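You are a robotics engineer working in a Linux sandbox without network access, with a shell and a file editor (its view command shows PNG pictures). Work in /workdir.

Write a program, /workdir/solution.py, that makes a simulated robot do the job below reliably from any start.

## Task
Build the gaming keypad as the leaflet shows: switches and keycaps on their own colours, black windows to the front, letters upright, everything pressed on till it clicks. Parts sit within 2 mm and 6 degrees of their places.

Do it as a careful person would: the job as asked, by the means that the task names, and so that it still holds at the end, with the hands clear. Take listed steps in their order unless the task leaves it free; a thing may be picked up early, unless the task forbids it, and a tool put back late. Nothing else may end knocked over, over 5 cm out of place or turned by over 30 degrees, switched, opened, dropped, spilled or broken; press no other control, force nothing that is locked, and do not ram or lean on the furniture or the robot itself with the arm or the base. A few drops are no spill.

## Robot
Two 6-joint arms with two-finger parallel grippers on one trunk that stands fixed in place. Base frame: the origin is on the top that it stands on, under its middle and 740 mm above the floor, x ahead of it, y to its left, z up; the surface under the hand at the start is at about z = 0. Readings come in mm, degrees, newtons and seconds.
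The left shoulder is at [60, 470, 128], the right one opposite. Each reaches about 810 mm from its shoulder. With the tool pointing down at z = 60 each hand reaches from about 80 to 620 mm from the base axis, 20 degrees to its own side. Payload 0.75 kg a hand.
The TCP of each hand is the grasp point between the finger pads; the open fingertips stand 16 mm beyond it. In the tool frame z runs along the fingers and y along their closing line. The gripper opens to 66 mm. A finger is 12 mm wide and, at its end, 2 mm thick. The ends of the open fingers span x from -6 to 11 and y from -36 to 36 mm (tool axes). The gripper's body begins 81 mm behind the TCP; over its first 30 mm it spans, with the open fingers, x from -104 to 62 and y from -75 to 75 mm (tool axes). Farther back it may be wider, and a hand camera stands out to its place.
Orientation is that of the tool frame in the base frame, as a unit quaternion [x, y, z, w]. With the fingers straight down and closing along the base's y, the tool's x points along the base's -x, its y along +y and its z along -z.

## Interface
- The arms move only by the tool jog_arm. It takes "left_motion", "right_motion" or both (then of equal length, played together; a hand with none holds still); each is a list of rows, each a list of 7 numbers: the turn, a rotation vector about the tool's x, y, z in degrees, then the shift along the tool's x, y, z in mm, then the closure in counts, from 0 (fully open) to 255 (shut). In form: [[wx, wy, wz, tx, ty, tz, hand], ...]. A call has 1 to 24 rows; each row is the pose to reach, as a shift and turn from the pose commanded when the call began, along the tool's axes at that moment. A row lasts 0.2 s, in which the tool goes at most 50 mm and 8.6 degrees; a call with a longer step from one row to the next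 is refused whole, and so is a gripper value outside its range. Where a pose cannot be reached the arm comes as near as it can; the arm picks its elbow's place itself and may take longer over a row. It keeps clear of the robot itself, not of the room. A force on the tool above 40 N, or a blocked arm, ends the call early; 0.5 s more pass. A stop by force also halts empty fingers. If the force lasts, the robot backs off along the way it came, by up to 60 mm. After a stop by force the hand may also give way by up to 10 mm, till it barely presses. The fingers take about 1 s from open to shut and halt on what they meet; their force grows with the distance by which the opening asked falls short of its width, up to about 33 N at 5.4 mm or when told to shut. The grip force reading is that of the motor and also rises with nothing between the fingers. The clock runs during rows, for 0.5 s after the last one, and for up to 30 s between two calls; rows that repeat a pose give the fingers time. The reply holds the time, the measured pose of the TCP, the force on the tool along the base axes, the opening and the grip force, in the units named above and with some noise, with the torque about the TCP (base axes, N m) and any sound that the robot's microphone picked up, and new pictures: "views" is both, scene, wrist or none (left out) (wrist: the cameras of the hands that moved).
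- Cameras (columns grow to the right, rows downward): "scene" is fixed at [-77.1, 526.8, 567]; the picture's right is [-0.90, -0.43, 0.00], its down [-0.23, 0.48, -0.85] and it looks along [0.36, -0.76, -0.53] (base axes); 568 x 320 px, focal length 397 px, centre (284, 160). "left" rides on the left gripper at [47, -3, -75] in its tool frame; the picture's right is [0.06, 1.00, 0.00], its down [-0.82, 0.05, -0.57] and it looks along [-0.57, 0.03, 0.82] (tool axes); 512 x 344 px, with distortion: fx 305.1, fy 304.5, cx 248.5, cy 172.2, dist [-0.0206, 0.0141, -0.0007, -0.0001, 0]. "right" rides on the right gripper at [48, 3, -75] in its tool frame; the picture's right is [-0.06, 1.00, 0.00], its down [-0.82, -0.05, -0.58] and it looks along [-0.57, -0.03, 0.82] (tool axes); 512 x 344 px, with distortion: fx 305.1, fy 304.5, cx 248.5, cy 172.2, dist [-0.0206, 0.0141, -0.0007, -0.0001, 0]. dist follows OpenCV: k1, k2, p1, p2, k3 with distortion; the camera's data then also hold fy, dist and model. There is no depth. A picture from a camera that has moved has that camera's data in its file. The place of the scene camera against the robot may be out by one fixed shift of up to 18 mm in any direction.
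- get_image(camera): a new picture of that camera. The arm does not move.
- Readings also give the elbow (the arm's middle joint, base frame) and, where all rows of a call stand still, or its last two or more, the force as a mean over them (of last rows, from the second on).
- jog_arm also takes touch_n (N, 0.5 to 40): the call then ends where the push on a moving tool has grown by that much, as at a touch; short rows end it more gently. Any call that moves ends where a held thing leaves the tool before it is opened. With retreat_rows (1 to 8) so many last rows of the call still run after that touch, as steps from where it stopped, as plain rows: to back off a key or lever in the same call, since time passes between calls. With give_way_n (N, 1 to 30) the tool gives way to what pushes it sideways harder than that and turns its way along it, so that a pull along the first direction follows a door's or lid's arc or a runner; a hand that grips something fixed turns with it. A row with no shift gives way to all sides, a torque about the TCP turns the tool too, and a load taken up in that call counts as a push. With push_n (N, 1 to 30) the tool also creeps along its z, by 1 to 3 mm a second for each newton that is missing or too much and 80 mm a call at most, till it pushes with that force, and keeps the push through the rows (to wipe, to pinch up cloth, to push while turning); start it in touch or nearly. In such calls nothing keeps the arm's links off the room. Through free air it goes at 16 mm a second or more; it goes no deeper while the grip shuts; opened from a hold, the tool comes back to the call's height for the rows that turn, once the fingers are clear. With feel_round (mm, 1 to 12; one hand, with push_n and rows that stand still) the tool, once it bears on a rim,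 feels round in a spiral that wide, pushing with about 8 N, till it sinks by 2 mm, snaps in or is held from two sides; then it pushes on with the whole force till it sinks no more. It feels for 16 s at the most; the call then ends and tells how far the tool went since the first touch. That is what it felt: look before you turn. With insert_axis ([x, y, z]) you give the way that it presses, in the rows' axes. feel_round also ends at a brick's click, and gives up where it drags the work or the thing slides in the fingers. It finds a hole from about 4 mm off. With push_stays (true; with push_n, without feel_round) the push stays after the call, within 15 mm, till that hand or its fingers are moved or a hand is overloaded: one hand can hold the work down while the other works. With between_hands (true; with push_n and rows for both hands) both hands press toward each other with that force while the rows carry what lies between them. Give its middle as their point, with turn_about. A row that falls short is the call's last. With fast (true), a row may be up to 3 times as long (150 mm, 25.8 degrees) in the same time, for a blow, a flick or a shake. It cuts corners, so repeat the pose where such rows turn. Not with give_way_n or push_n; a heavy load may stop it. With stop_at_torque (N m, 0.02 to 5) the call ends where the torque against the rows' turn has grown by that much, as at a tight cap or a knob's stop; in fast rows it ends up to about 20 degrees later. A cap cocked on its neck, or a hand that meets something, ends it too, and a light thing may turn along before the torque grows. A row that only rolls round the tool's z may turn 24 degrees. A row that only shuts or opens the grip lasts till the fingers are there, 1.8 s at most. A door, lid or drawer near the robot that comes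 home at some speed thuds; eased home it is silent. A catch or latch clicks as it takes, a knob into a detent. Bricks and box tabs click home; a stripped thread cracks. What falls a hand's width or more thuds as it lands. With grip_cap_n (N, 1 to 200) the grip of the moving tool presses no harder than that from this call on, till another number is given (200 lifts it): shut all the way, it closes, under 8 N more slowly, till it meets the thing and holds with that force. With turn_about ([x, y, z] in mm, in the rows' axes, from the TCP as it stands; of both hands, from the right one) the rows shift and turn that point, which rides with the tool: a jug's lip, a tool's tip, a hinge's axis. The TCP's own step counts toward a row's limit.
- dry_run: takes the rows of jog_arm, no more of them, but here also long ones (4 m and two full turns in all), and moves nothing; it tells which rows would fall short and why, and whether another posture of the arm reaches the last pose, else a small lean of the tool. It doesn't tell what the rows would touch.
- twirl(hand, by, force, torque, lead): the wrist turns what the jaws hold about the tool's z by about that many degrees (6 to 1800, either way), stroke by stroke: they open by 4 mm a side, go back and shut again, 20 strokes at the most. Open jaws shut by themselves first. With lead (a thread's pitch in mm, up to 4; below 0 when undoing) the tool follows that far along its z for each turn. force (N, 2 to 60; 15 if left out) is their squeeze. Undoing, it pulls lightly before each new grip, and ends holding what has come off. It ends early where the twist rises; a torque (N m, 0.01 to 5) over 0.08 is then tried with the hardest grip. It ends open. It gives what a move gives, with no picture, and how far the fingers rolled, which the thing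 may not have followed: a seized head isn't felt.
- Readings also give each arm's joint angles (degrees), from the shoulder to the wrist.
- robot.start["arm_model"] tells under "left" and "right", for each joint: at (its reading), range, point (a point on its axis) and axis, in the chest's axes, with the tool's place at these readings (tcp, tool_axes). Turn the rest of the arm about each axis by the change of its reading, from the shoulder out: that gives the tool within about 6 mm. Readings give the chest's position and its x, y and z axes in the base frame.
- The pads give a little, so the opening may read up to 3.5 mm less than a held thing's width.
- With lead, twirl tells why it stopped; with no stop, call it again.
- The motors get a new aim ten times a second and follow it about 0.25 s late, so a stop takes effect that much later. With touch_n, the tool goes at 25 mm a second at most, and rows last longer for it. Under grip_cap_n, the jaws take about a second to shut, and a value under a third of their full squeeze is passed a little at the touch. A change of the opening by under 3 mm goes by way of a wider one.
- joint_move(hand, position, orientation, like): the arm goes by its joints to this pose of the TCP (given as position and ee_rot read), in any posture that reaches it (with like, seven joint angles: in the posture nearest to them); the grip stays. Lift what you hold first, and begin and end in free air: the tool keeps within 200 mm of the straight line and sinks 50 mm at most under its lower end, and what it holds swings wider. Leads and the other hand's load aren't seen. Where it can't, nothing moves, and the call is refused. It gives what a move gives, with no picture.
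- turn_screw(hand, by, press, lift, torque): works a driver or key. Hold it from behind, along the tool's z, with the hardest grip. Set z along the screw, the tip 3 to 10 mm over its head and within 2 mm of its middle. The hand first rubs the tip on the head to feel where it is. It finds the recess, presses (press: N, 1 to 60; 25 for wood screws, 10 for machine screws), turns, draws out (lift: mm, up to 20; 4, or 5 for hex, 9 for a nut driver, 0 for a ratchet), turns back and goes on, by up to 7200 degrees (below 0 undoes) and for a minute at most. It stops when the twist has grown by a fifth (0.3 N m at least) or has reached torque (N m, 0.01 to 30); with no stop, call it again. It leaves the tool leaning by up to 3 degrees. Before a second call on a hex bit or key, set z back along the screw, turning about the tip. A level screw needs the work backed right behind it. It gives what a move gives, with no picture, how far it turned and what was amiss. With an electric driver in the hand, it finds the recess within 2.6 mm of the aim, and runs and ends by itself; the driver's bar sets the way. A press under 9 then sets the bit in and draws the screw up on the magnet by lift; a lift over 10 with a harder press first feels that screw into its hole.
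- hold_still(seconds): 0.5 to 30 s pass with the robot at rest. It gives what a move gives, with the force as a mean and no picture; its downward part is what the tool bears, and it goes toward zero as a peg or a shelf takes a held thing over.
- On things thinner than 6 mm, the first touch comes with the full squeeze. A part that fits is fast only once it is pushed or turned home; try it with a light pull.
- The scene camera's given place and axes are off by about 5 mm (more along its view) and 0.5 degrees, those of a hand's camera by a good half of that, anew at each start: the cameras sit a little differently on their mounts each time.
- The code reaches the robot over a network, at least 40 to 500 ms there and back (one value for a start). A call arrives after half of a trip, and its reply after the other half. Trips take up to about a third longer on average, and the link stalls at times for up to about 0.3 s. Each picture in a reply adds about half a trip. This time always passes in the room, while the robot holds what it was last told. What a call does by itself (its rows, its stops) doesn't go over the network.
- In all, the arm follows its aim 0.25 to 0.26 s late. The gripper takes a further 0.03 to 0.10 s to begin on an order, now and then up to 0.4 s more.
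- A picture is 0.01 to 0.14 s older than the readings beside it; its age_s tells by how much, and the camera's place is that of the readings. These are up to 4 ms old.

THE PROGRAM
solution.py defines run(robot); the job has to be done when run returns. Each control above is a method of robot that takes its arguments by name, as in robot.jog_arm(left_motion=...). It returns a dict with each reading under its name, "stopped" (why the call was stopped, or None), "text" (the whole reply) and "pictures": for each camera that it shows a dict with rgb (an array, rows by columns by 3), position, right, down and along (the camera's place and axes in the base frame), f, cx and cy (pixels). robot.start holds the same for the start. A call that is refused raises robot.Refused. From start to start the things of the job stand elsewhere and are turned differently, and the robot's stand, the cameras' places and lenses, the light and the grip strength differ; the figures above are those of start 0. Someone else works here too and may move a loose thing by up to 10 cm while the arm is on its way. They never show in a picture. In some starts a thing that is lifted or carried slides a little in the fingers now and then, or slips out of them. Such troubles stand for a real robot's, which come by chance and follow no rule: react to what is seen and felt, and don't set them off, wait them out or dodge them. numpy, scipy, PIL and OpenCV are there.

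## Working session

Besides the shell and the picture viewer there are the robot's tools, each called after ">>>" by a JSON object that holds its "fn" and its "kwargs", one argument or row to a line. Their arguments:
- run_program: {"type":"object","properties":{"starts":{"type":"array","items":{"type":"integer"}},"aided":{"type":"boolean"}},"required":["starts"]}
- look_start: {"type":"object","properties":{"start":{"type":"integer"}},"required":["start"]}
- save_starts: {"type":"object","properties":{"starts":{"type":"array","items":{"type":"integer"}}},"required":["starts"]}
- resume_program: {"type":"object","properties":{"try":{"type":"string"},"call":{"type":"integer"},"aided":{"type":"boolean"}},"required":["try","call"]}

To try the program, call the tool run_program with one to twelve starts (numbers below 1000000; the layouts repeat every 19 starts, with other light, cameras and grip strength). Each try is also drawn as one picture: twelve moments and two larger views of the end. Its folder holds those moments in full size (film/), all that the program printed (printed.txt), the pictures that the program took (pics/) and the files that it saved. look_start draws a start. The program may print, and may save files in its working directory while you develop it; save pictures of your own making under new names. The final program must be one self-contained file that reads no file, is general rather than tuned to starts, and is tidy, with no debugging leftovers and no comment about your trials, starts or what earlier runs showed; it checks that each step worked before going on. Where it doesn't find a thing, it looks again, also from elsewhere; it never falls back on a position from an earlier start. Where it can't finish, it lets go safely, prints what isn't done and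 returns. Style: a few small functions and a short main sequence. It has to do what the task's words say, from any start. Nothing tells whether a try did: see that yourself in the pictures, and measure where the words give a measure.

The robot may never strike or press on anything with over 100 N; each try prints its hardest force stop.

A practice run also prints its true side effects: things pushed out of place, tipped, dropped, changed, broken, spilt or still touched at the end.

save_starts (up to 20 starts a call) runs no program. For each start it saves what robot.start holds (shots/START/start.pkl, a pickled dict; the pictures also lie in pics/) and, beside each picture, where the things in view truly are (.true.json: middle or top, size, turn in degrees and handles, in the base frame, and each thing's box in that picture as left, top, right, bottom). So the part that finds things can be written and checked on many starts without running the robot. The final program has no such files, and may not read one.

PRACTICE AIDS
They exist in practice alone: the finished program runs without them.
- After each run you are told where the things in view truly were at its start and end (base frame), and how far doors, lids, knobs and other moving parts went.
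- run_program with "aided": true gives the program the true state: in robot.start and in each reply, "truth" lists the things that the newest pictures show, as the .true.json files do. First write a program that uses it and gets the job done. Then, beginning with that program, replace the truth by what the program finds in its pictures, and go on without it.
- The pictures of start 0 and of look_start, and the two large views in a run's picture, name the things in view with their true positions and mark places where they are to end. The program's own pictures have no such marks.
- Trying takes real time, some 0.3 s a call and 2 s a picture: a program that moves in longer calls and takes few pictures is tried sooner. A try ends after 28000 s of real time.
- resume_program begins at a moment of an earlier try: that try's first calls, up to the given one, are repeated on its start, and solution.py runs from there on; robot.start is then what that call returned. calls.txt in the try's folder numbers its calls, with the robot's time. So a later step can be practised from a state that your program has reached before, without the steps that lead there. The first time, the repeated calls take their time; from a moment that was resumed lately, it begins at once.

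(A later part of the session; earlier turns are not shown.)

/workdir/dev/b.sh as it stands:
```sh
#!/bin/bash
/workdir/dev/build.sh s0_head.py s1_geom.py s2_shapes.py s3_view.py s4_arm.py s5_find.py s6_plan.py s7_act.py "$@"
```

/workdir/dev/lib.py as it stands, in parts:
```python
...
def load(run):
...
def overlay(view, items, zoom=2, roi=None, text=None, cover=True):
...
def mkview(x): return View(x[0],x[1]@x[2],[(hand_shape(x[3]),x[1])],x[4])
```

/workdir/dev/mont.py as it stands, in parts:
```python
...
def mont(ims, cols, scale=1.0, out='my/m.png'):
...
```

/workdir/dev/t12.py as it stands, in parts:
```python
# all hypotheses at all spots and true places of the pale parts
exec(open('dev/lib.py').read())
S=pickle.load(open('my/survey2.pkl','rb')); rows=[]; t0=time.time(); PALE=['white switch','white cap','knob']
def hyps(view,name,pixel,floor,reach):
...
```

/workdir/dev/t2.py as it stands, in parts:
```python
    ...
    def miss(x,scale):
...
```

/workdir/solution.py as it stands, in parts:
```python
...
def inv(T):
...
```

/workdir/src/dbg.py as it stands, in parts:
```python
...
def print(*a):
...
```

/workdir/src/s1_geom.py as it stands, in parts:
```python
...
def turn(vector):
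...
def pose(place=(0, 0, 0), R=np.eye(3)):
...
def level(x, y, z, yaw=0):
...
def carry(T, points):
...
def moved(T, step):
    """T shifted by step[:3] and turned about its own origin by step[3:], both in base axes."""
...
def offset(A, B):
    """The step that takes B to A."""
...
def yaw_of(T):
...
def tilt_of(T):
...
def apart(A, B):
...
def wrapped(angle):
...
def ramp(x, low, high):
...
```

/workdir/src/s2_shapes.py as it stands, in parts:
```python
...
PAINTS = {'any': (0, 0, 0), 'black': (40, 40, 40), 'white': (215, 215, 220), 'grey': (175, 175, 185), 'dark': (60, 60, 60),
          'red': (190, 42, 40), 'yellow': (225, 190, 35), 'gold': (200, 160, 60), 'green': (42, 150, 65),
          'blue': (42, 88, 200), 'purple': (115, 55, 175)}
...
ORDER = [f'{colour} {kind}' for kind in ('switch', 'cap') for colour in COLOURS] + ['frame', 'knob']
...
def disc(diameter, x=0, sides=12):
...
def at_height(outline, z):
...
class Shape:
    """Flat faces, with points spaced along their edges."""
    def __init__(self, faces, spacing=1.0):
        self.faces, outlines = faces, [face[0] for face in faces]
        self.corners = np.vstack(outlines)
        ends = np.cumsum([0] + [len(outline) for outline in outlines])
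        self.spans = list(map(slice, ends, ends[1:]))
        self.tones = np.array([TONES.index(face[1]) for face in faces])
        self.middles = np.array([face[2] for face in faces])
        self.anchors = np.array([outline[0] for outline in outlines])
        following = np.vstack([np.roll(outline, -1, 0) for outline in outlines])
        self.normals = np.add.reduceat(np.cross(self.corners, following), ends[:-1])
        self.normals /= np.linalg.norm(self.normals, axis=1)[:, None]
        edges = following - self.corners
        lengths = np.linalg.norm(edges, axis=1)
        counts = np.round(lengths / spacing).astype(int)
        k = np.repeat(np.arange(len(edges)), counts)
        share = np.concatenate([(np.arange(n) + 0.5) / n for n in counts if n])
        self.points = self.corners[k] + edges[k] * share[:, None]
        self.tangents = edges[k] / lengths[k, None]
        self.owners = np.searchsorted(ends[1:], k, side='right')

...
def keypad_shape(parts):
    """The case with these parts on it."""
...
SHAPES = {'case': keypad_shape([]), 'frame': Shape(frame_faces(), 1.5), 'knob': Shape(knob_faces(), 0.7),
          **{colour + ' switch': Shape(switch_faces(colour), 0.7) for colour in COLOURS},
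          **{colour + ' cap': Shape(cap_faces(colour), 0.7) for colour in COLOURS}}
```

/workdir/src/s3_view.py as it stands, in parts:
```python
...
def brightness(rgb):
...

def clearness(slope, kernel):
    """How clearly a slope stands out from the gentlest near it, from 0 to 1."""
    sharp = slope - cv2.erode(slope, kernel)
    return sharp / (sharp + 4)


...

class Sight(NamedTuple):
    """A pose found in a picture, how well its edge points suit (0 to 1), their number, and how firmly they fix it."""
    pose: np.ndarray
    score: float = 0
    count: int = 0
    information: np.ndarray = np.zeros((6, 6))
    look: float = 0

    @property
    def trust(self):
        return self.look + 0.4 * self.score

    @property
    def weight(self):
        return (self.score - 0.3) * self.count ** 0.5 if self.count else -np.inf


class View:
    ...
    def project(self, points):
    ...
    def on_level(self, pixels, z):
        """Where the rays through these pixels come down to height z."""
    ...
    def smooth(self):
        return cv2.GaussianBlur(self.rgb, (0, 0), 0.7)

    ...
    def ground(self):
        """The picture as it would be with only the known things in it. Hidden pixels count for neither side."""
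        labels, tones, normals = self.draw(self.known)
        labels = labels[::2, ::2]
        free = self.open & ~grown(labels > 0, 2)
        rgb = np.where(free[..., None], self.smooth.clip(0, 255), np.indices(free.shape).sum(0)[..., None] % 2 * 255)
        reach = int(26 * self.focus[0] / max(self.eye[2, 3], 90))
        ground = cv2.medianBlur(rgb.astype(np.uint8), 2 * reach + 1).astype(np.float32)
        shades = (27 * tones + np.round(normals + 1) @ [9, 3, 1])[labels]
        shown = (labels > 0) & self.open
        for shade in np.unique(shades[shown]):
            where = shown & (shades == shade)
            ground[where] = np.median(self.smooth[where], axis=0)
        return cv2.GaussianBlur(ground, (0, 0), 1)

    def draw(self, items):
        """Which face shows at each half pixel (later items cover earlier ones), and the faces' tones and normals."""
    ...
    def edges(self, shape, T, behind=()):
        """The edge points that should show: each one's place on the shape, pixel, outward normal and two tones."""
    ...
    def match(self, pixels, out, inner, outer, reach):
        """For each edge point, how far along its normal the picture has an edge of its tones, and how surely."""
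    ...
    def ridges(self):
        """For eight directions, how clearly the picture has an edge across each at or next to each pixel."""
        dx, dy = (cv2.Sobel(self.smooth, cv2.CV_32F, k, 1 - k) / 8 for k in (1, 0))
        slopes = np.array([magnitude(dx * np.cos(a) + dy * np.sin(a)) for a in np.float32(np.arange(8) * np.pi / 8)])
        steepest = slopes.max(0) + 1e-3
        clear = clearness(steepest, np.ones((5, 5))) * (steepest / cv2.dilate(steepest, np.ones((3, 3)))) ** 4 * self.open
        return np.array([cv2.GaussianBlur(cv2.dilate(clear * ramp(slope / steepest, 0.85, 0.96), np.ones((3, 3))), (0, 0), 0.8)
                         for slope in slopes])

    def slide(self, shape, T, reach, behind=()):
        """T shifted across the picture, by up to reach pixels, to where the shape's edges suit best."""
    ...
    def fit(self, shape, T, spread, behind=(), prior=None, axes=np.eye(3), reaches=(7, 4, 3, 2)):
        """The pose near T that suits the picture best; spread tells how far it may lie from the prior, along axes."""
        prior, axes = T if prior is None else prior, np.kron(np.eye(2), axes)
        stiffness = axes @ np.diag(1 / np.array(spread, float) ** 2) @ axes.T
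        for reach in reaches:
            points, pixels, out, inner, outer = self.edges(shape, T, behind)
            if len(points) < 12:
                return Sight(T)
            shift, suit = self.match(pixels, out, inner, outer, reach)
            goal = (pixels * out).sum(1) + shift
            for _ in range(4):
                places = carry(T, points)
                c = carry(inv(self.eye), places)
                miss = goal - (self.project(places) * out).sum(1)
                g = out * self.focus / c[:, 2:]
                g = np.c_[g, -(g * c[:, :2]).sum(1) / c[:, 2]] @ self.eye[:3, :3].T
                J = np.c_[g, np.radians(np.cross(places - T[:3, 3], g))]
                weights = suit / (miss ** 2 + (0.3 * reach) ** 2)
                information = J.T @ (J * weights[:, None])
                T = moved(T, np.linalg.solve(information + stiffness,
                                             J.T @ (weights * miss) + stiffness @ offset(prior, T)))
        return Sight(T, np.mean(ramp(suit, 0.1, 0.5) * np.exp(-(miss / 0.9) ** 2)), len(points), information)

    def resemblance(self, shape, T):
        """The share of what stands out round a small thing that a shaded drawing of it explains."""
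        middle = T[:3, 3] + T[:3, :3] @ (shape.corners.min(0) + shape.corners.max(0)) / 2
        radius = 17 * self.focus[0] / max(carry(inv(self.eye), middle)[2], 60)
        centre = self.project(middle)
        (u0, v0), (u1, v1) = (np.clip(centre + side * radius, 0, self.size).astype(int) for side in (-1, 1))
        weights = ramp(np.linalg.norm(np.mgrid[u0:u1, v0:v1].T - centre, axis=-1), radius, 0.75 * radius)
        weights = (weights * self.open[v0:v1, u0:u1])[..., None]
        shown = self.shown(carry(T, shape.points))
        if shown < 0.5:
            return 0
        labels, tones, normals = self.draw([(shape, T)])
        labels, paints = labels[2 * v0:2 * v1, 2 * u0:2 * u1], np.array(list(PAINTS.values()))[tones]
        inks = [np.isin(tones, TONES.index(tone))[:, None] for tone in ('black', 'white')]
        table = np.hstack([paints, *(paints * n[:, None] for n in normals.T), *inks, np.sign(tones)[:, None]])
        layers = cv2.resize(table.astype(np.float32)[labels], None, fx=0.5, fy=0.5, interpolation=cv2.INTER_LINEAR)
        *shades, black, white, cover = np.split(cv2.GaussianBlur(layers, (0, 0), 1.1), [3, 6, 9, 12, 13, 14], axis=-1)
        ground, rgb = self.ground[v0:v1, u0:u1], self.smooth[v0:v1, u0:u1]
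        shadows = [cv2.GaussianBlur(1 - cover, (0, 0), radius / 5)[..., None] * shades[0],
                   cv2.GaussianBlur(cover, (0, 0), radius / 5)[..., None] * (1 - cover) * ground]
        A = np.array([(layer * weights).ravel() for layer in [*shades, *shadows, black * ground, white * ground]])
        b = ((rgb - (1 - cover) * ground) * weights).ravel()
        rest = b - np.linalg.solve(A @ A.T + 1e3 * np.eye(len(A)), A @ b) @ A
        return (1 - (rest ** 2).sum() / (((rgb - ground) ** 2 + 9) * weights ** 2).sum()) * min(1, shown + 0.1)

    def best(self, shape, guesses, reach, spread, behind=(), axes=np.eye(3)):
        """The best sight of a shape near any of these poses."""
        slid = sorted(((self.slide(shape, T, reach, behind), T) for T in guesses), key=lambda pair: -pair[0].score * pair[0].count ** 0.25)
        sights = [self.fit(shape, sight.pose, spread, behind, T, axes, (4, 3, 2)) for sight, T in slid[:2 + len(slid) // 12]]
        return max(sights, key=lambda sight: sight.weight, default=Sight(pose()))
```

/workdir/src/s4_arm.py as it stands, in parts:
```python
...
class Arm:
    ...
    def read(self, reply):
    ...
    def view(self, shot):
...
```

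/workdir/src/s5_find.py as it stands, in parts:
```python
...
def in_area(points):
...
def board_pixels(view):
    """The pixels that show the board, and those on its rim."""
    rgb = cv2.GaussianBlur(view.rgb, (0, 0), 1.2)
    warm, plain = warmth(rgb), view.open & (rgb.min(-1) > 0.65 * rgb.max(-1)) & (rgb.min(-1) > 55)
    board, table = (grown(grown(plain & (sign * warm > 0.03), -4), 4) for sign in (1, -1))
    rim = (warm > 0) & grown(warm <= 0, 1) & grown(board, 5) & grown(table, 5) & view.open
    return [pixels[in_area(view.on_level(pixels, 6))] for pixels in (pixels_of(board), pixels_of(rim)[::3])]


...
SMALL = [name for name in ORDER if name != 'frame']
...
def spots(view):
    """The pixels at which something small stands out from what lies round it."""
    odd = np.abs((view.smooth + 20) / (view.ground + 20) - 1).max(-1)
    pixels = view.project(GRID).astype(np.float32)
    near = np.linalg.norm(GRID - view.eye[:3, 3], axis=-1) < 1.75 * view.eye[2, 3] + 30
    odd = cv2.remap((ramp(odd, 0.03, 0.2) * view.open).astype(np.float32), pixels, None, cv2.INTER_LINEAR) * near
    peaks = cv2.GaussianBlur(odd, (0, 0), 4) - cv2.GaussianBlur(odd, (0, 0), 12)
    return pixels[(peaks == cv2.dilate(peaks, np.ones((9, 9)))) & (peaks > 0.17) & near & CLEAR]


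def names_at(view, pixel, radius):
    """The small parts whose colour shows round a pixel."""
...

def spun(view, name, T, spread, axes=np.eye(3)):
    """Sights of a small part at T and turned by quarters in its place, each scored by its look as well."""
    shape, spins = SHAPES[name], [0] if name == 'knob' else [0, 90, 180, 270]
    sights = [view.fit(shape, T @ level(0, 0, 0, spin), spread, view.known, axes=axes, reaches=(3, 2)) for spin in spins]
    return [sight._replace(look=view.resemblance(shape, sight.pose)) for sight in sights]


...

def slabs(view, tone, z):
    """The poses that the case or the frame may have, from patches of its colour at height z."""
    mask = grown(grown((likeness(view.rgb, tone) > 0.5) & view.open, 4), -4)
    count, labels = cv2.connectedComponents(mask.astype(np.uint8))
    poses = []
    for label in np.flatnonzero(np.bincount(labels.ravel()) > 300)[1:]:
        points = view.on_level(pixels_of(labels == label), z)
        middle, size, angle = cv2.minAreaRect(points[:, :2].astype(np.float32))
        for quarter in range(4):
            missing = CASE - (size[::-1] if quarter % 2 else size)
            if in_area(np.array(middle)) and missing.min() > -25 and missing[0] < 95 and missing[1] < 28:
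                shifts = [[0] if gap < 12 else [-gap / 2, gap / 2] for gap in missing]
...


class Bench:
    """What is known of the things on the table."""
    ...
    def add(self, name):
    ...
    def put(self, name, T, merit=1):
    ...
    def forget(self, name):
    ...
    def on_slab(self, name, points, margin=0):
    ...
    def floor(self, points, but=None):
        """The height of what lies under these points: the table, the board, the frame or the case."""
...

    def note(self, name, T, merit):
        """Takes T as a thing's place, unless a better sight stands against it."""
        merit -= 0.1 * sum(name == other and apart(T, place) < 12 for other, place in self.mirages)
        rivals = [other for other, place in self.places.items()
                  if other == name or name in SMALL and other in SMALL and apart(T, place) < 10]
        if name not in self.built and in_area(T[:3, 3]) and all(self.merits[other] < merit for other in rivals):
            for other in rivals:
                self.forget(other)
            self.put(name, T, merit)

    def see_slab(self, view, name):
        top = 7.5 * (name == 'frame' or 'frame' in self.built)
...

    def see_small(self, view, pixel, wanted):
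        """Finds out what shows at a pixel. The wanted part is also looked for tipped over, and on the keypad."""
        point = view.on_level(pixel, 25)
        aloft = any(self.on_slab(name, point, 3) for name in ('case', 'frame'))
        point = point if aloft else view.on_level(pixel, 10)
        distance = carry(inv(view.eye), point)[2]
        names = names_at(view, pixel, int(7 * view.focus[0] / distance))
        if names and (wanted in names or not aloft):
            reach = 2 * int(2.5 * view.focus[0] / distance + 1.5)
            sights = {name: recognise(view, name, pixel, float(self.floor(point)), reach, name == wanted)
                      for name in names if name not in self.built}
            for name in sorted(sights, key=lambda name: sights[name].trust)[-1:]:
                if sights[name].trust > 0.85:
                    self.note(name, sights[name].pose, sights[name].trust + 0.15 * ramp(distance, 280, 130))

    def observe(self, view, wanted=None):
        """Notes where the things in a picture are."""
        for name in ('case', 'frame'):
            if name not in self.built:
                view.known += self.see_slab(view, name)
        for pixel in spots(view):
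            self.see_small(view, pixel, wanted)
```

```bash
cd /workdir; mkdir -p bak/a && cp src/*.py bak/a/; python3 - <<'E'
import re
def sub(f,a,b,n=1):
    s=open('src/'+f).read(); assert s.count(a)>=1,(f,a); open('src/'+f,'w').write(s.replace(a,b) if n==0 else s.replace(a,b,n))
def between(f,a,b,new):
    s=open('src/'+f).read(); i=s.index(a); j=s.index(b,i) if b else len(s); open('src/'+f,'w').write(s[:i]+new+s[j:])
sub('s2_shapes.py',"        self.corners = np.vstack(outlines)\n","        self.corners = np.vstack(outlines)\n        self.middle = (self.corners.min(0) + self.corners.max(0)) / 2\n")
between('s3_view.py','    def resemblance','    def best','''    def scale(self, point):
        """Pixels to the millimetre at a point."""
        return self.focus[0] / max(carry(inv(self.eye), point)[2], 60)

    def resemblance(self, shape, T):
        """The share of what stands out round a small thing that a shaded drawing of it explains, and its brightness."""
        middle, shown = carry(T, shape.middle), self.shown(carry(T, shape.points))
        if shown < 0.8:
            return 0, 1
        centre, scale = self.project(middle), self.scale(middle)
        (u0, v0), (u1, v1) = (np.clip(centre + side * 17 * scale, 0, self.size).astype(int) for side in (-1, 1))
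        weights = ramp(np.linalg.norm(np.mgrid[u0:u1, v0:v1].T - centre, axis=-1) / scale, 17, 13) * self.open[v0:v1, u0:u1]
        labels, tones, normals = self.draw([(shape, T)])
        paints = np.array(list(PAINTS.values()))[tones]
        table = np.float32(np.hstack([paints, *(paints * n[:, None] for n in normals.T), np.sign(tones)[:, None]]))
        drawing = cv2.resize(table[labels[2 * v0:2 * v1, 2 * u0:2 * u1]], None, fx=0.5, fy=0.5)
        *shades, cover = np.split(blurred(drawing, 1.1), [3, 6, 9, 12], axis=-1)
        ground, rgb, halo = self.ground[v0:v1, u0:u1], self.smooth[v0:v1, u0:u1], blurred(cover, 3.4 * scale)[..., None]
        layers = blurred(np.dstack([rgb - ground, rgb - (1 - cover) * ground, *shades, (1 - halo) * shades[0],
                                    halo * (1 - cover) * ground]), 0.4 * scale)
        layers = ((layers - 0.7 * blurred(layers, 2.2 * scale)) * weights[..., None]).astype(float)
        odd, seen, *A = (layer.ravel() for layer in np.dsplit(layers, 8))
        rest = seen - np.linalg.solve(np.inner(A, A) + 1e3 * np.eye(6), np.dot(A, seen)) @ A
        return ((1 - rest @ rest / (odd @ odd + 9 * (weights ** 2).sum())) * shown,
                ((rgb + 5) * cover).sum() / ((ground + 5) * cover).sum())

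''')
sub('s3_view.py',"def clearness","def blurred(image, sigma):\n    return cv2.GaussianBlur(image, (0, 0), sigma)\n\n\ndef clearness")
sub('s3_view.py',"cv2.GaussianBlur(self.rgb, (0, 0), 0.7)","blurred(self.rgb, 0.7)")
sub('s3_view.py',"cv2.GaussianBlur(ground, (0, 0), 1)","blurred(ground, 1)")
sub('s3_view.py',"""        return np.array([cv2.GaussianBlur(cv2.dilate(clear * ramp(slope / steepest, 0.85, 0.96), np.ones((3, 3))), (0, 0), 0.8)
                         for slope in slopes])""","""        return np.array([blurred(cv2.dilate(clear * ramp(slope / steepest, 0.85, 0.96), np.ones((3, 3))), 0.8)
                         for slope in slopes])""")
sub('s5_find.py',"cv2.GaussianBlur(view.rgb, (0, 0), 1.2)","blurred(view.rgb, 1.2)")
sub('s5_find.py',"cv2.GaussianBlur(odd, (0, 0), 4) - cv2.GaussianBlur(odd, (0, 0), 12)","blurred(odd, 4) - blurred(odd, 12)")
between('s5_find.py','def spun','def slabs','''def judged(view, name, sight):
    """A sight of a small part, scored by its look as well. Tipped parts are rare, and pale ones are not dark."""
    look, light = view.resemblance(SHAPES[name], sight.pose)
    dark = ramp(light, 0.55, 0.35) if name == 'knob' else ramp(light, 0.85, 0.55) * name.startswith('white')
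    return sight._replace(look=look - 0.6 * dark - 0.1 * (tilt_of(sight.pose) > 50))


def best_way_round(view, name, sight):
    """The best sight of a small part among the turns that leave its outline much the same."""
    turns = [pose(), UPENDED] if name == 'knob' else [level(0, 0, 0, spin) for spin in (0, 90, 180, 270)]
    sights = [view.fit(SHAPES[name], sight.pose @ T, (1, 1, 0.5, 2, 2, 3), view.known, reaches=(3, 2)) for T in turns]
    return max((judged(view, name, sight) for sight in sights), key=lambda sight: sight.trust)


def recognise(view, name, pixel, floor, tilts):
    """The best sight of a small part that lies at a pixel with one of these tilts."""
    shape, sights = SHAPES[name], []
    for tilt in tilts:
        T = pose(R=turn([tilt, 0, 0])) @ pose(-shape.middle)
        middle = view.on_level(pixel, floor - carry(T, shape.corners)[:, 2].min())
        yaws = range(0, 360, {0: 360, 25: 60}.get(tilt, 15) if name == 'knob' else 15)
        sight = view.best(shape, [level(*middle, yaw) @ T for yaw in yaws], 2 * int(6 * view.scale(middle)),
                          (5, 5, 2, 5, 5, 10), view.known)
        sights.append(best_way_round(view, name, sight) if sight.score > 0.3 else sight)
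    return max(sights, key=lambda sight: sight.trust)


''')
sub('s5_find.py',"FOOT =","TILTS = {'switch': (0, 95), 'cap': (0, 95, 180), 'knob': (0, 25, 90)}\nUPENDED = pose([0, 0, 14.6], turn([180, 0, 0]))\nFOOT =")
between('s5_find.py','    def note','    def see_slab','''    def note(self, name, T, merit):
        """Takes T as a thing's place, unless a better sight stands against it."""
        rivals = [other for other, place in self.places.items()
                  if other == name or name in SMALL and other in SMALL and apart(T, place) < 10]
        if in_area(T[:3, 3]) and all(self.merits[other] < merit for other in rivals):
            for other in rivals:
                self.forget(other)
            self.put(name, T, merit)

''')
between('s5_find.py','    def see_small',None,'''    def see_small(self, view, pixel, wanted):
        """Finds out what shows at a pixel. The wanted part is also looked for tipped over, and on the keypad."""
        point = view.on_level(pixel, 25)
        aloft = any(self.on_slab(name, point, 3) for name in ('case', 'frame'))
        point = point if aloft else view.on_level(pixel, 10)
        names = [name for name in names_at(view, pixel, int(7 * view.scale(point))) if name not in self.built]
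        if names and (wanted in names or not aloft):
            sights = {name: recognise(view, name, pixel, float(self.floor(point)),
                                      TILTS[name.split()[-1]] if name in (wanted, 'knob') else [0]) for name in names}
            name = max(sights, key=lambda name: sights[name].trust)
            T, trust = sights[name].pose, sights[name].trust
            trust -= 0.08 * sum(name == other and apart(T, place) < 12 for other, place in self.mirages)
            if trust > 0.85 - 0.08 * (name == 'knob'):
                self.note(name, T, trust + 0.15 * ramp(view.scale(point), 1.1, 2.3))

    def observe(self, view, wanted=None):
        """Notes where the things in a picture are: all of them, or the wanted one and its neighbours."""
        for name in ('case', 'frame'):
            if name not in self.built:
                view.known += self.see_slab(view, name)
        pixels = list(spots(view))
        if wanted in SMALL and wanted in self.last:
            middle = carry(self.last[wanted], [SHAPES[wanted].middle])
            pixels = list(view.project(middle))[:int(view.shown(middle))] + pixels
        for pixel in pixels:
            near = wanted in self.places and carry(self.places[wanted], self.shape(wanted).corners)
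            if near is False or np.linalg.norm(near - view.on_level(pixel, 10), axis=1).min() < 65:
                self.see_small(view, pixel, wanted)

''')
E
cat > dev/t16.py <<'E'
# observe on all labelled views: what gets noted
exec(open('dev/lib.py').read())
S=pickle.load(open('my/survey2.pkl','rb')); rows=[]; t0=time.process_time(); n=0
_rec=recognise
for r in list(S)[int(sys.argv[1])::2]:
    d=S[r]; th=d['th']; P={k:np.array(t['centre'])+[*d['shift'],0] for k,t in th.items()}
    for i,x in enumerate(d['V']):
        v=mkview(x); B=Bench(d['board']); n+=1; got=[]
        def note(name,T,merit,B=B):
            got.append((name,T,merit)); 
            if name not in SMALL: B.put(name,T)
        B.note=note
        if r=='16:1': B.built=ORDER[:4] if i<9 else ORDER[:11]; B.keypad=keypad_shape(B.built)
        B.observe(v, ('white switch','white cap','knob')[(i-8)//4] if r[:2]=='17' and i>=8 else None)
        vis=[k for k in P if k in SMALL and v.shown(P[k]+np.array([[a,b,c] for a in(-10,10) for b in(-10,10) for c in (-5,5)]))==1]
        rows.append(dict(r=r,i=i,got=got,vis={k:v.scale(P[k]) for k in vis},P=P,eye=v.eye))
pickle.dump(rows,open(f'my/obs{sys.argv[1]}.pkl','wb')); print(n,(time.process_time()-t0)/n)
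E
cat > dev/t17.py <<'E'
exec(open('dev/lib.py').read())
S=pickle.load(open('my/survey2.pkl','rb')); rows=sum([pickle.load(open(f'my/obs{k}.pkl','rb')) for k in (0,1)],[])
from collections import Counter
C=Counter(); bad=[]; miss=[]
def grp(n): return n if n[:4] in('whit','knob') else 'col '+n.split()[-1]
for row in rows:
    th=S[row['r']]['th']; P=row['P']; ok=set()
    for n,T,m in row['got']:
        if n not in SMALL: continue
        c=carry(T,SHAPES[n].middle); sc=305/carry(inv(row['eye']),c)[2]; z='near' if sc>1.8 else 'far'
        at=min(P,key=lambda k:np.linalg.norm(P[k][:2]-c[:2])); dd=np.linalg.norm(P[at][:2]-c[:2])
        if at==n and dd<13:
            t=th[n]; good=((tilt_of(T)<50) if t['tilt']<50 else 60<tilt_of(T)<120) if n=='knob' else tilt_of(T)<30 and abs(wrapped(yaw_of(T)-t['yaw']))<15
            ok.add(n); C[grp(n),z,'ok' if good else 'turn']+=1
            if not good: bad.append((row['r'],row['i'],n,T,m,'turn'))
        else: C[grp(n),z,'other' if dd<13 else 'false']+=1; bad.append((row['r'],row['i'],n,T,m,at if dd<13 else 'false'))
    for n,sc in row['vis'].items():
        if n not in ok and sc>1.2: C[grp(n),'near' if sc>1.8 else 'far','miss']+=1; miss.append((row['r'],row['i'],n,P[n],sc))
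for g in ('col switch','col cap','white switch','white cap','knob'):
    print(g.ljust(13),' | '.join(z+' '+' '.join('%s %d'%(k,C[g,z,k]) for k in('ok','turn','other','false','miss')) for z in('near','far')))
if len(sys.argv)>1:
    ims=[]
    for r,i,n,T,m,why in (bad if 'b' in sys.argv[1] else []):
        v=mkview(S[r]['V'][i]); c=carry(T,SHAPES[n].middle); sc=v.scale(c)
        im=cv2.resize(overlay(v,[(SHAPES[n],T)],3.5/sc,(*v.project(c),20*sc),f'{n} t{tilt_of(T):.0f}'),(140,140)); cv2.putText(im,'%.2f s%.1f %s'%(m,sc,why[:7]),(3,134),0,.42,(0,255,255),1); ims.append(im)
    for r,i,n,p,sc in (miss if 'm' in sys.argv[1] else []):
        if sc<1.6: continue
        v=mkview(S[r]['V'][i]); im=cv2.resize(overlay(v,[],3.5/sc,(*v.project(p),20*sc),f'miss {n}'),(140,140)); cv2.putText(im,'%s %d s%.1f'%(r,i,sc),(3,134),0,.42,(0,255,255),1); ims.append(im)
    print(len(ims)); mont(ims[:66],11)
E
cat > dev/obs.sh <<'E'
export OMP_NUM_THREADS=1 OPENBLAS_NUM_THREADS=1; cd /workdir
python3 dev/t16.py 0 > my/o1.txt 2>&1 & python3 dev/t16.py 1 > my/o2.txt 2>&1; wait; tail -qn 5 my/o1.txt my/o2.txt; python3 dev/t17.py $1
E
time bash dev/obs.sh bm
```

```text
Still running in the background as job /tmp/bash_jobs.1000/b48976159251 (pid 4197).
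```

```bash
cd /workdir; cat > dev/ed.py <<'E'
def sub(f,a,b,n=1):
    s=open('/workdir/src/'+f).read(); assert s.count(a)>=1,(f,a); open('/workdir/src/'+f,'w').write(s.replace(a,b) if n==0 else s.replace(a,b,n))
def between(f,a,b,new):
    s=open('/workdir/src/'+f).read(); i=s.index(a); j=s.index(b,i) if b else len(s); open('/workdir/src/'+f,'w').write(s[:i]+new+s[j:])
E
python3 - <<'E'
import pickle
D=pickle.load(open('/workdir/runs/016_start1/log.pkl','rb'))
print({str(l['r'].get('heard')) for l in D['log']}, list(D['log'][5]['r']))
E
cat my/o1.txt my/o2.txt
```

```text
{'snap', 'pop', 'None'} ['stopped', 't', 'left_position', 'left_ee_rot', 'left_wrist_force', 'left_wrist_torque', 'left_width', 'left_gripper_force', 'left_joint angles', 'left_elbow', 'right_position', 'right_ee_rot', 'right_wrist_force', 'right_wrist_torque', 'right_width', 'right_gripper_force', 'right_joint angles', 'right_elbow', "left joints allow a turn about the tool's z of", 'chest position', 'chest axes']
```

```bash
cat /tmp/bash_jobs.1000/b48976159251/stdout /tmp/bash_jobs.1000/b48976159251/stderr
```

```text
92 6.675523356695652
100 6.412378024560001
col switch    near ok 39 turn 0 other 0 false 0 miss 0 | far ok 194 turn 3 other 0 false 7 miss 0
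col cap       near ok 41 turn 0 other 0 false 0 miss 0 | far ok 207 turn 1 other 0 false 0 miss 0
white switch  near ok 26 turn 0 other 0 false 0 miss 0 | far ok 55 turn 0 other 0 false 0 miss 0
white cap     near ok 18 turn 0 other 0 false 0 miss 0 | far ok 50 turn 0 other 0 false 0 miss 2
knob          near ok 20 turn 0 other 0 false 1 miss 5 | far ok 32 turn 10 other 6 false 142 miss 2
175

real	11m19.198s
user	20m55.619s
sys	0m18.741s
```

View /workdir/my/m.png

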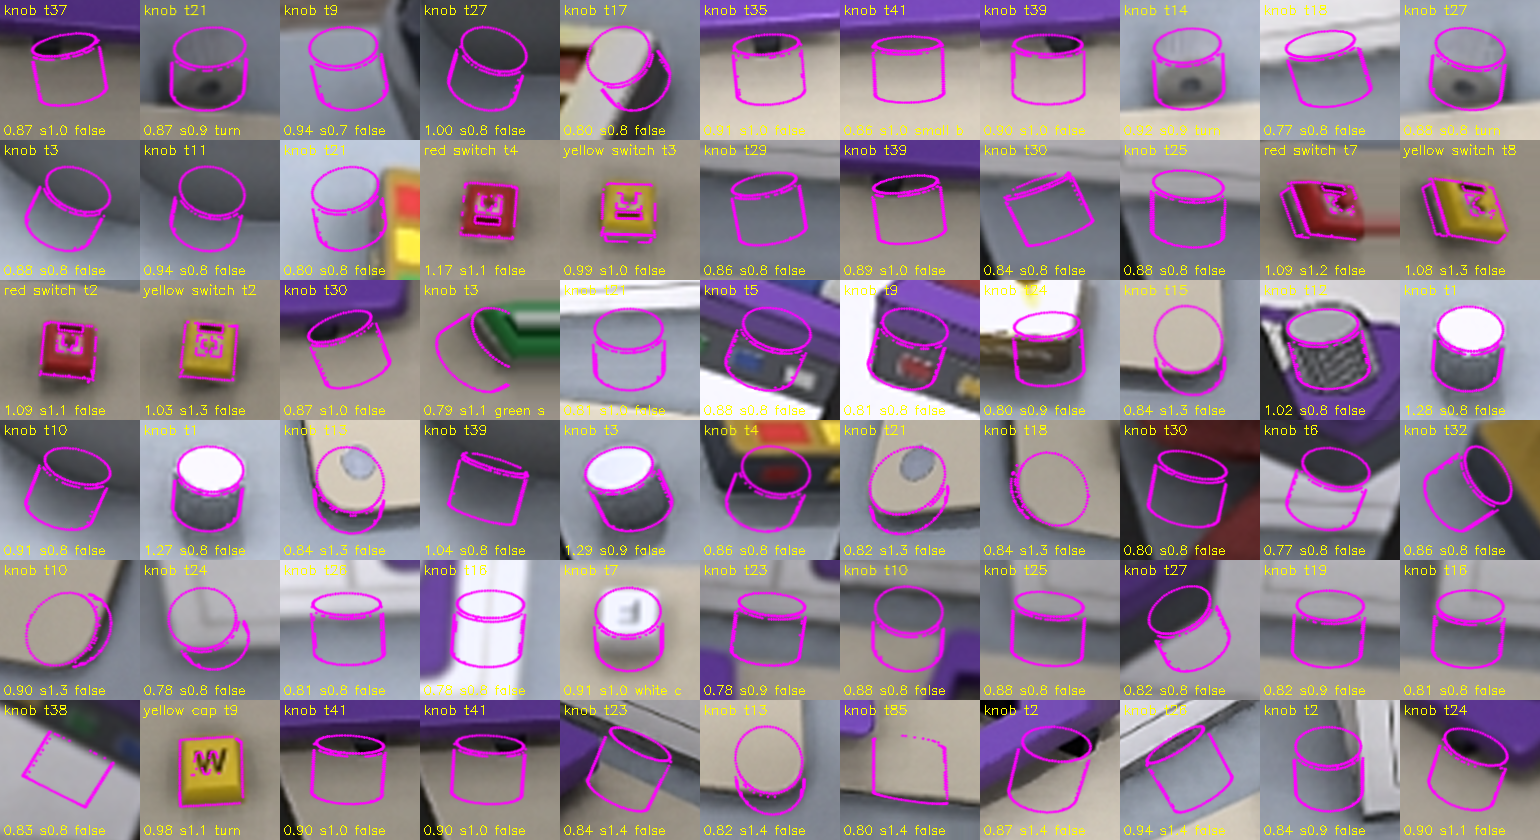

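```bash
cd /workdir; cat > dev/t18.py <<'E'
exec(open('dev/lib.py').read())
S=pickle.load(open('my/survey2.pkl','rb')); rows=sum([pickle.load(open(f'my/obs{k}.pkl','rb')) for k in (0,1)],[]); F=[]
for row in rows:
    v=None; P=row['P']
    for n,T,m in row['got']:
        if n not in ('knob','white cap','white switch'): continue
        v=v or mkview(S[row['r']]['V'][row['i']]); c=carry(T,SHAPES[n].middle); sc=v.scale(c)
        true=n in P and np.linalg.norm(P[n][:2]-c[:2])<(30 if n=='knob' else 13)
        pts,px,out,inner,outer=v.edges(SHAPES[n],T); shift,suit=v.match(px,out,inner,outer,2); good=ramp(suit,.1,.5)*np.exp(-(shift/.9)**2)
        rim=outer==0; a=np.arctan2(out[:,1],out[:,0])
        sec=[(good*w).sum()/(w.sum()+1e-3) for w in (rim*np.cos(a-b).clip(0)**4 for b in np.arange(8)*np.pi/4)]
        look,light=v.resemblance(SHAPES[n],T)
        F.append((n=='knob',true,sc,look,good.mean(),good[rim].mean(),min(sec),np.sort(sec)[:3].mean(),tilt_of(T),light))
F=np.array(F); pickle.dump(F,open('my/f.pkl','wb'))
K=F[F[:,0]==1]
for t,name in((1,'true'),(0,'false')):
    X=K[K[:,1]==t]; print(name,len(X)); 
    for j,l in zip(range(3,8),('look','score','rim','min','min3')): print('  ',l,np.percentile(X[:,j],[0,5,10,25,50,75,90,97,100]))
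for w in ((1,.4,0,0,0),(1,0,.8,0,0),(1,0,0,.5,0),(1,0,0,0,.6),(1,0,0,0,1),(1,0,0,1,0),(.5,0,0,0,1),(1,.4,0,.5,0)):
    s=K[:,3:8]@w; t=K[:,1]==1; print(w,'false above true 10th/25th pct',[(s[~t]>np.percentile(s[t],p)).sum() for p in (10,25)],np.percentile(s[t],[10,25]))
print('others',np.percentile(F[F[:,0]==0][:,6],[0,5,10,50]))
E
OMP_NUM_THREADS=1 python3 dev/t18.py; python3 dev/t17.py m | tail -1
```

```text
true 62
   look [0.6  0.63 0.64 0.7  0.81 0.92 0.96 0.97 0.98]
   score [0.49 0.5  0.55 0.64 0.75 0.82 0.87 0.89 0.92]
   rim [0.37 0.45 0.53 0.64 0.71 0.81 0.89 0.91 0.93]
   min [0.09 0.16 0.24 0.42 0.54 0.71 0.82 0.86 0.87]
   min3 [0.21 0.28 0.33 0.48 0.6  0.75 0.85 0.87 0.89]
false 149
   look [0.3  0.49 0.54 0.59 0.65 0.71 0.77 0.83 0.94]
   score [0.26 0.33 0.35 0.38 0.44 0.49 0.56 0.67 0.89]
   rim [0.17 0.21 0.24 0.29 0.37 0.45 0.55 0.66 0.96]
   min [0.02 0.05 0.07 0.1  0.13 0.19 0.27 0.43 0.92]
   min3 [0.03 0.09 0.11 0.14 0.19 0.26 0.32 0.48 0.93]
(1, 0.4, 0, 0, 0) false above true 10th/25th pct [np.int64(29), np.int64(14)] [0.89 0.96]
(1, 0, 0.8, 0, 0) false above true 10th/25th pct [np.int64(11), np.int64(7)] [1.14 1.19]
(1, 0, 0, 0.5, 0) false above true 10th/25th pct [np.int64(17), np.int64(8)] [0.84 0.89]
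(1, 0, 0, 0, 0.6) false above true 10th/25th pct [np.int64(8), np.int64(7)] [0.93 0.97]
(1, 0, 0, 0, 1) false above true 10th/25th pct [np.int64(7), np.int64(5)] [1.08 1.16]
(1, 0, 0, 1, 0) false above true 10th/25th pct [np.int64(12), np.int64(6)] [0.98 1.1 ]
(0.5, 0, 0, 0, 1) false above true 10th/25th pct [np.int64(11), np.int64(5)] [0.7  0.82]
(1, 0.4, 0, 0.5, 0) false above true 10th/25th pct [np.int64(8), np.int64(7)] [1.08 1.13]
others [0.   0.23 0.3  0.59]
5
```

View /workdir/my/m.png

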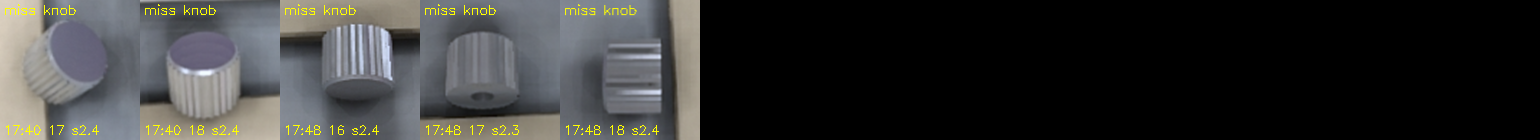

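```bash
cd /workdir; cat > dev/t19.py <<'E'
exec(open('dev/lib.py').read())
S=pickle.load(open('my/survey2.pkl','rb')); ims=[]
def sect(v,T):
    pts,px,out,inner,outer=v.edges(SHAPES['knob'],T); shift,suit=v.match(px,out,inner,outer,2); good=ramp(suit,.1,.5)*np.exp(-(shift/.9)**2)
    a=np.arctan2(out[:,1],out[:,0]); return np.sort([(good*w).sum()/(w.sum()+1e-3) for w in ((outer==0)*np.cos(a-b).clip(0)**4 for b in np.arange(8)*np.pi/4)])[:3].mean()
for r in ('17:40','17:46','17:48'):
    d=S[r]; B=Bench(d['board']); p=np.array(d['th']['knob']['centre'])+[*d['shift'],0]
    for i in range(16,20):
        v=mkview(d['V'][i]); px=v.project(p); sc=v.scale(p); sp=spots(v); dd=np.linalg.norm(sp-px,axis=1).min()/sc if len(sp) else 99
        q=sp[np.linalg.norm(sp-px,axis=1).argmin()] if dd<15 else px
        print(r,i,'spot off %.1f'%dd,names_at(v,q,int(7*sc)),'floor',B.floor(v.on_level(q,10)),end=' ')
        for tilt in (0,25,90):
            s=recognise(v,'knob',px,float(B.floor(p)),[tilt]); print('| %.2f %.2f %.2f t%.0f'%(s.look,s.score,sect(v,s.pose),tilt_of(s.pose)),end=' ')
            ims.append(cv2.resize(overlay(v,[(SHAPES['knob'],s.pose)],3.5/sc,(*px,20*sc)),(130,130)))
        print()
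mont(ims,12)
E
OMP_NUM_THREADS=1 python3 dev/t19.py
```

```text
17:40 16 spot off 9.0 ['white switch', 'white cap', 'knob'] floor 0.0 | 0.59 0.74 0.61 t167 | 0.69 0.60 0.51 t24 | 0.43 0.55 0.41 t97 
17:40 17 spot off 5.5 ['white switch', 'white cap', 'knob'] floor 0.0 | 0.38 0.43 0.25 t6 | 0.26 0.64 0.28 t25 | 0.29 0.52 0.39 t89 
17:40 18 spot off 13.1 ['white switch', 'white cap', 'knob'] floor 6.0 | 0.23 0.50 0.28 t4 | 0.42 0.72 0.66 t27 | 0.21 0.57 0.32 t93 
17:40 19 spot off 5.8 ['white switch', 'white cap', 'knob'] floor 0.0 | 0.36 0.53 0.54 t1 | 0.35 0.78 0.73 t27 | 0.34 0.78 0.69 t105 
17:46 16 spot off 9.5 ['white switch', 'white cap', 'knob'] floor 0.0 | 0.76 0.75 0.48 t15 | 0.75 0.60 0.24 t29 | 0.60 0.50 0.35 t92 
17:46 17 spot off 7.8 ['white switch', 'white cap', 'knob'] floor 0.0 | 0.63 0.50 0.33 t9 | 0.65 0.57 0.51 t22 | 0.38 0.52 0.36 t94 
17:46 18 spot off 13.2 ['white switch', 'white cap', 'knob'] floor 0.0 | 0.60 0.45 0.29 t6 | 0.69 0.76 0.65 t23 | 0.55 0.48 0.39 t99 
17:46 19 spot off 9.8 ['white switch', 'white cap', 'knob'] floor 0.0 | 0.82 0.71 0.61 t20 | 0.82 0.69 0.58 t20 | 0.55 0.65 0.55 t109 
17:48 16 spot off 14.1 ['white switch', 'white cap', 'knob'] floor 0.0 | 0.15 0.56 0.44 t5 | 0.43 0.55 0.36 t26 | 0.47 0.80 0.59 t90 
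17:48 17 spot off 12.9 ['white switch', 'white cap', 'knob'] floor 0.0 | 0.39 0.48 0.44 t6 | 0.44 0.67 0.47 t155 | 0.50 0.78 0.56 t94 
17:48 18 spot off 12.3 ['white switch', 'white cap', 'knob'] floor 0.0 | 0.32 0.48 0.33 t4 | 0.32 0.51 0.46 t23 | 0.32 0.87 0.80 t90 
17:48 19 spot off 11.0 ['white switch', 'white cap', 'knob'] floor 0.0 | 0.25 0.63 0.43 t5 | 0.41 0.73 0.48 t34 | 0.30 0.74 0.56 t88 
```

View /workdir/my/m.png

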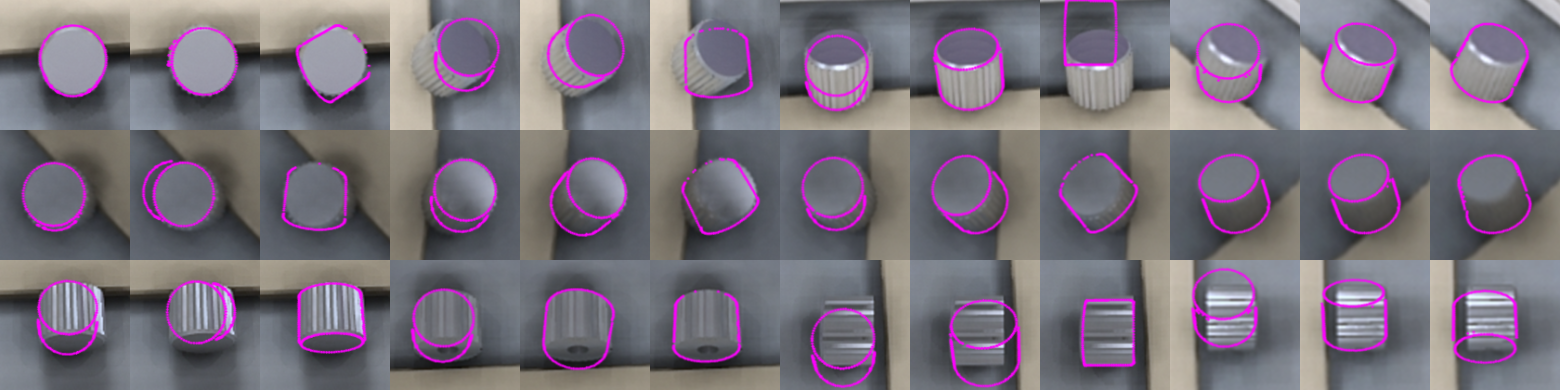

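```bash
cd /workdir; grep -n "information" src/*.py | cut -c1-140; python3 - <<'E'
exec(open('dev/ed.py').read())
between('s3_view.py','class Sight','    @property\n    def trust','''class Sight(NamedTuple):
    """A pose found in a picture. Its scores go from 0 to 1."""
    pose: np.ndarray
    score: float = 0    # how well its edge points suit
    count: int = 0      # their number
    rim: float = 0      # how well the weakest sides of its outline suit
    look: float = 0     # how well all else suits

''')
sub('s3_view.py',"""                information = J.T @ (J * weights[:, None])
                T = moved(T, np.linalg.solve(information + stiffness,
                                             J.T @ (weights * miss) + stiffness @ offset(prior, T)))
        return Sight(T, np.mean(ramp(suit, 0.1, 0.5) * np.exp(-(miss / 0.9) ** 2)), len(points), information)
""","""                T = moved(T, np.linalg.solve(J.T @ (J * weights[:, None]) + stiffness,
                                             J.T @ (weights * miss) + stiffness @ offset(prior, T)))
        support = ramp(suit, 0.1, 0.5) * np.exp(-(miss / 0.9) ** 2)
        sides = (disc(2, sides=8) @ out.T).clip(0) ** 4 * (outer == 0)
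        return Sight(T, support.mean(), len(points), np.sort(sides @ support / (sides.sum(1) + 1e-3))[:3].mean())
""")
between('s3_view.py','    def best',None,'''    def best(self, shape, guesses, reach, spread, behind=(), axes=np.eye(3), tries=4):
        """The best sight of a shape near any of these poses, of which only the most promising are fitted."""
        slid = [(self.slide(shape, T, reach, behind), T) for T in guesses]
        slid.sort(key=lambda pair: -pair[0].score * pair[0].count ** 0.25)
        sights = [self.fit(shape, sight.pose, spread, behind, T, axes, (4, 3, 2)) for sight, T in slid[:tries]]
        return max(sights, key=lambda sight: sight.weight, default=Sight(pose()))

''')
between('s5_find.py','def judged','def slabs','''def lying_at(view, name, pixel, floor, tilt, yaws):
    """The poses of a small part with this tilt whose middle shows at a pixel."""
    T = pose(R=turn([tilt, 0, 0])) @ pose(-SHAPES[name].middle)
    middle = view.on_level(pixel, floor - carry(T, SHAPES[name].corners)[:, 2].min())
    return [level(*middle, yaw) @ T for yaw in yaws]


def best_spin(view, name, T):
    """The best sight of a switch or cap among its quarter turns. Tipped ones are rare, and white ones not dark."""
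    sights = []
    for spin in (0, 90, 180, 270):
        sight = view.fit(SHAPES[name], T @ level(0, 0, 0, spin), (1, 1, 0.5, 2, 2, 3), view.known, reaches=(3, 2))
        look, light = view.resemblance(SHAPES[name], sight.pose)
        doubt = 0.1 * (tilt_of(T) > 50) + 0.6 * ramp(light, 0.85, 0.55) * ('white' in name)
        sights.append(sight._replace(look=look - doubt))
    return max(sights, key=lambda sight: sight.trust)


def find_key(view, name, pixel, floor, tipped):
    """The best sight of a switch or cap at a pixel: upright or, if it may be tipped, on its side or head."""
    sights, reach = [], 2 * int(6 * view.scale(view.on_level(pixel, floor)))
    for tilt in (0, 95, 180)[:2 + ('cap' in name) if tipped else 1]:
        sight = view.best(SHAPES[name], lying_at(view, name, pixel, floor, tilt, range(0, 360, 15)), reach, LOOSE, view.known)
        sights.append(best_spin(view, name, sight.pose) if sight.score > 0.3 else sight)
    return max(sights, key=lambda sight: sight.trust)


def find_knob(view, pixel, floor, tipped, last):
    """The best sight of the knob at a pixel. It mirrors what is round it, so its outline counts most."""
    shape, reach = SHAPES['knob'], 2 * int(8 * view.scale(view.on_level(pixel, floor)))
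    guesses = lying_at(view, 'knob', pixel, floor, 0, [0])
    for tilt, yaws in ((25, range(0, 360, 45)), (90, range(0, 180, 15))) if tipped else ():
        guesses += lying_at(view, 'knob', pixel, floor, tilt, yaws)
    sights = [view.best(shape, [T], reach, (5, 5, 2, 8, 8, 8), view.known) for T in guesses]
    sight = max(sights, key=lambda sight: sight.score + sight.rim - 0.05 * ramp(tilt_of(sight.pose), 5, 40))
    look = view.resemblance(shape, sight.pose)[0]
    return sight._replace(pose=hole_down(view, sight.pose, last), look=0.4 * look + 0.65 * sight.rim * (look > 0) + 0.07)


def hole_down(view, T, last):
    """The knob's pose with its z away from the hole. Where neither end shows, it is taken to lie as it last did."""
    toward = carry(inv(T), view.eye[:3, 3]) - SHAPES['knob'].middle
    if abs(toward[2]) < 0.25 * np.linalg.norm(toward):
        return T if T[:3, 2] @ last[:3, 2] >= 0 else T @ UPENDED
    T = T @ UPENDED if toward[2] > 0 else T
    return T if view.fit(HOLE, T, (0.5,) * 6, reaches=(3, 2)).score > 0.45 else T @ UPENDED


''')
sub('s5_find.py',"TILTS = {'switch': (0, 95), 'cap': (0, 95, 180), 'knob': (0, 25, 90)}\n","LOOSE = (5, 5, 2, 5, 5, 10)\nHOLE = Shape([(at_height(disc(6)[::-1], 0), 'dark', np.zeros(3))], 0.7)\n")
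sub('s5_find.py',"""            sights = {name: recognise(view, name, pixel, float(self.floor(point)),
                                      TILTS[name.split()[-1]] if name in (wanted, 'knob') else [0]) for name in names}
""","""            floor = float(self.floor(point))
            sights = {name: find_knob(view, pixel, floor, name == wanted, self.last.get(name, pose())) if name == 'knob'
                      else find_key(view, name, pixel, floor, name == wanted) for name in names}
""")
sub('s5_find.py',"if trust > 0.85 - 0.08 * (name == 'knob'):","if trust > 0.85:")
E
cat > dev/t19.py <<'E'
exec(open('dev/lib.py').read())
S=pickle.load(open('my/survey2.pkl','rb')); ims=[]; t0=time.time()
for r in ('17:40','17:46','17:48','17:49','17:42','17:57','13:10'):
    d=S[r]; B=Bench(d['board']); p=np.array(d['th']['knob']['centre'])+[*d['shift'],0]
    for i in range(len(d['V'])):
        v=mkview(d['V'][i]); px=v.project(p); sc=v.scale(p)
        if v.shown(p+np.array([[a,b,0] for a in(-10,10) for b in(-10,10)]))<1 or sc<1.05: continue
        sp=spots(v); dd=np.linalg.norm(sp-px,axis=1).min()/sc if len(sp) else 99
        q=sp[np.linalg.norm(sp-px,axis=1).argmin()] if dd<18 else px
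        s=find_knob(v,q,float(B.floor(v.on_level(q,10))),True,pose()); T=s.pose; T2=T@UPENDED if carry(inv(T),v.eye[:3,3])[2]>7 else T
        im=cv2.resize(overlay(v,[(SHAPES['knob'],s.pose)],3.5/sc,(*px,20*sc),'s%.1f o%.0f t%.0f'%(sc,dd,tilt_of(T))),(130,130))
        cv2.putText(im,'%.2f h%.2f'%(s.trust,v.fit(HOLE,T2,(.5,)*6,reaches=(3,2)).score),(3,124),0,.45,(0,255,255),1); ims.append(im)
mont(ims,12); print(time.time()-t0,len(ims))
E
OMP_NUM_THREADS=1 python3 dev/t19.py
```

```text
src/s3_view.py:53:    information: np.ndarray = np.zeros((6, 6))
src/s3_view.py:214:                information = J.T @ (J * weights[:, None])
src/s3_view.py:215:                T = moved(T, np.linalg.solve(information + stiffness,
src/s3_view.py:217:        return Sight(T, np.mean(ramp(suit, 0.1, 0.5) * np.exp(-(miss / 0.9) ** 2)), len(points), information)
13.462799787521362 33
```

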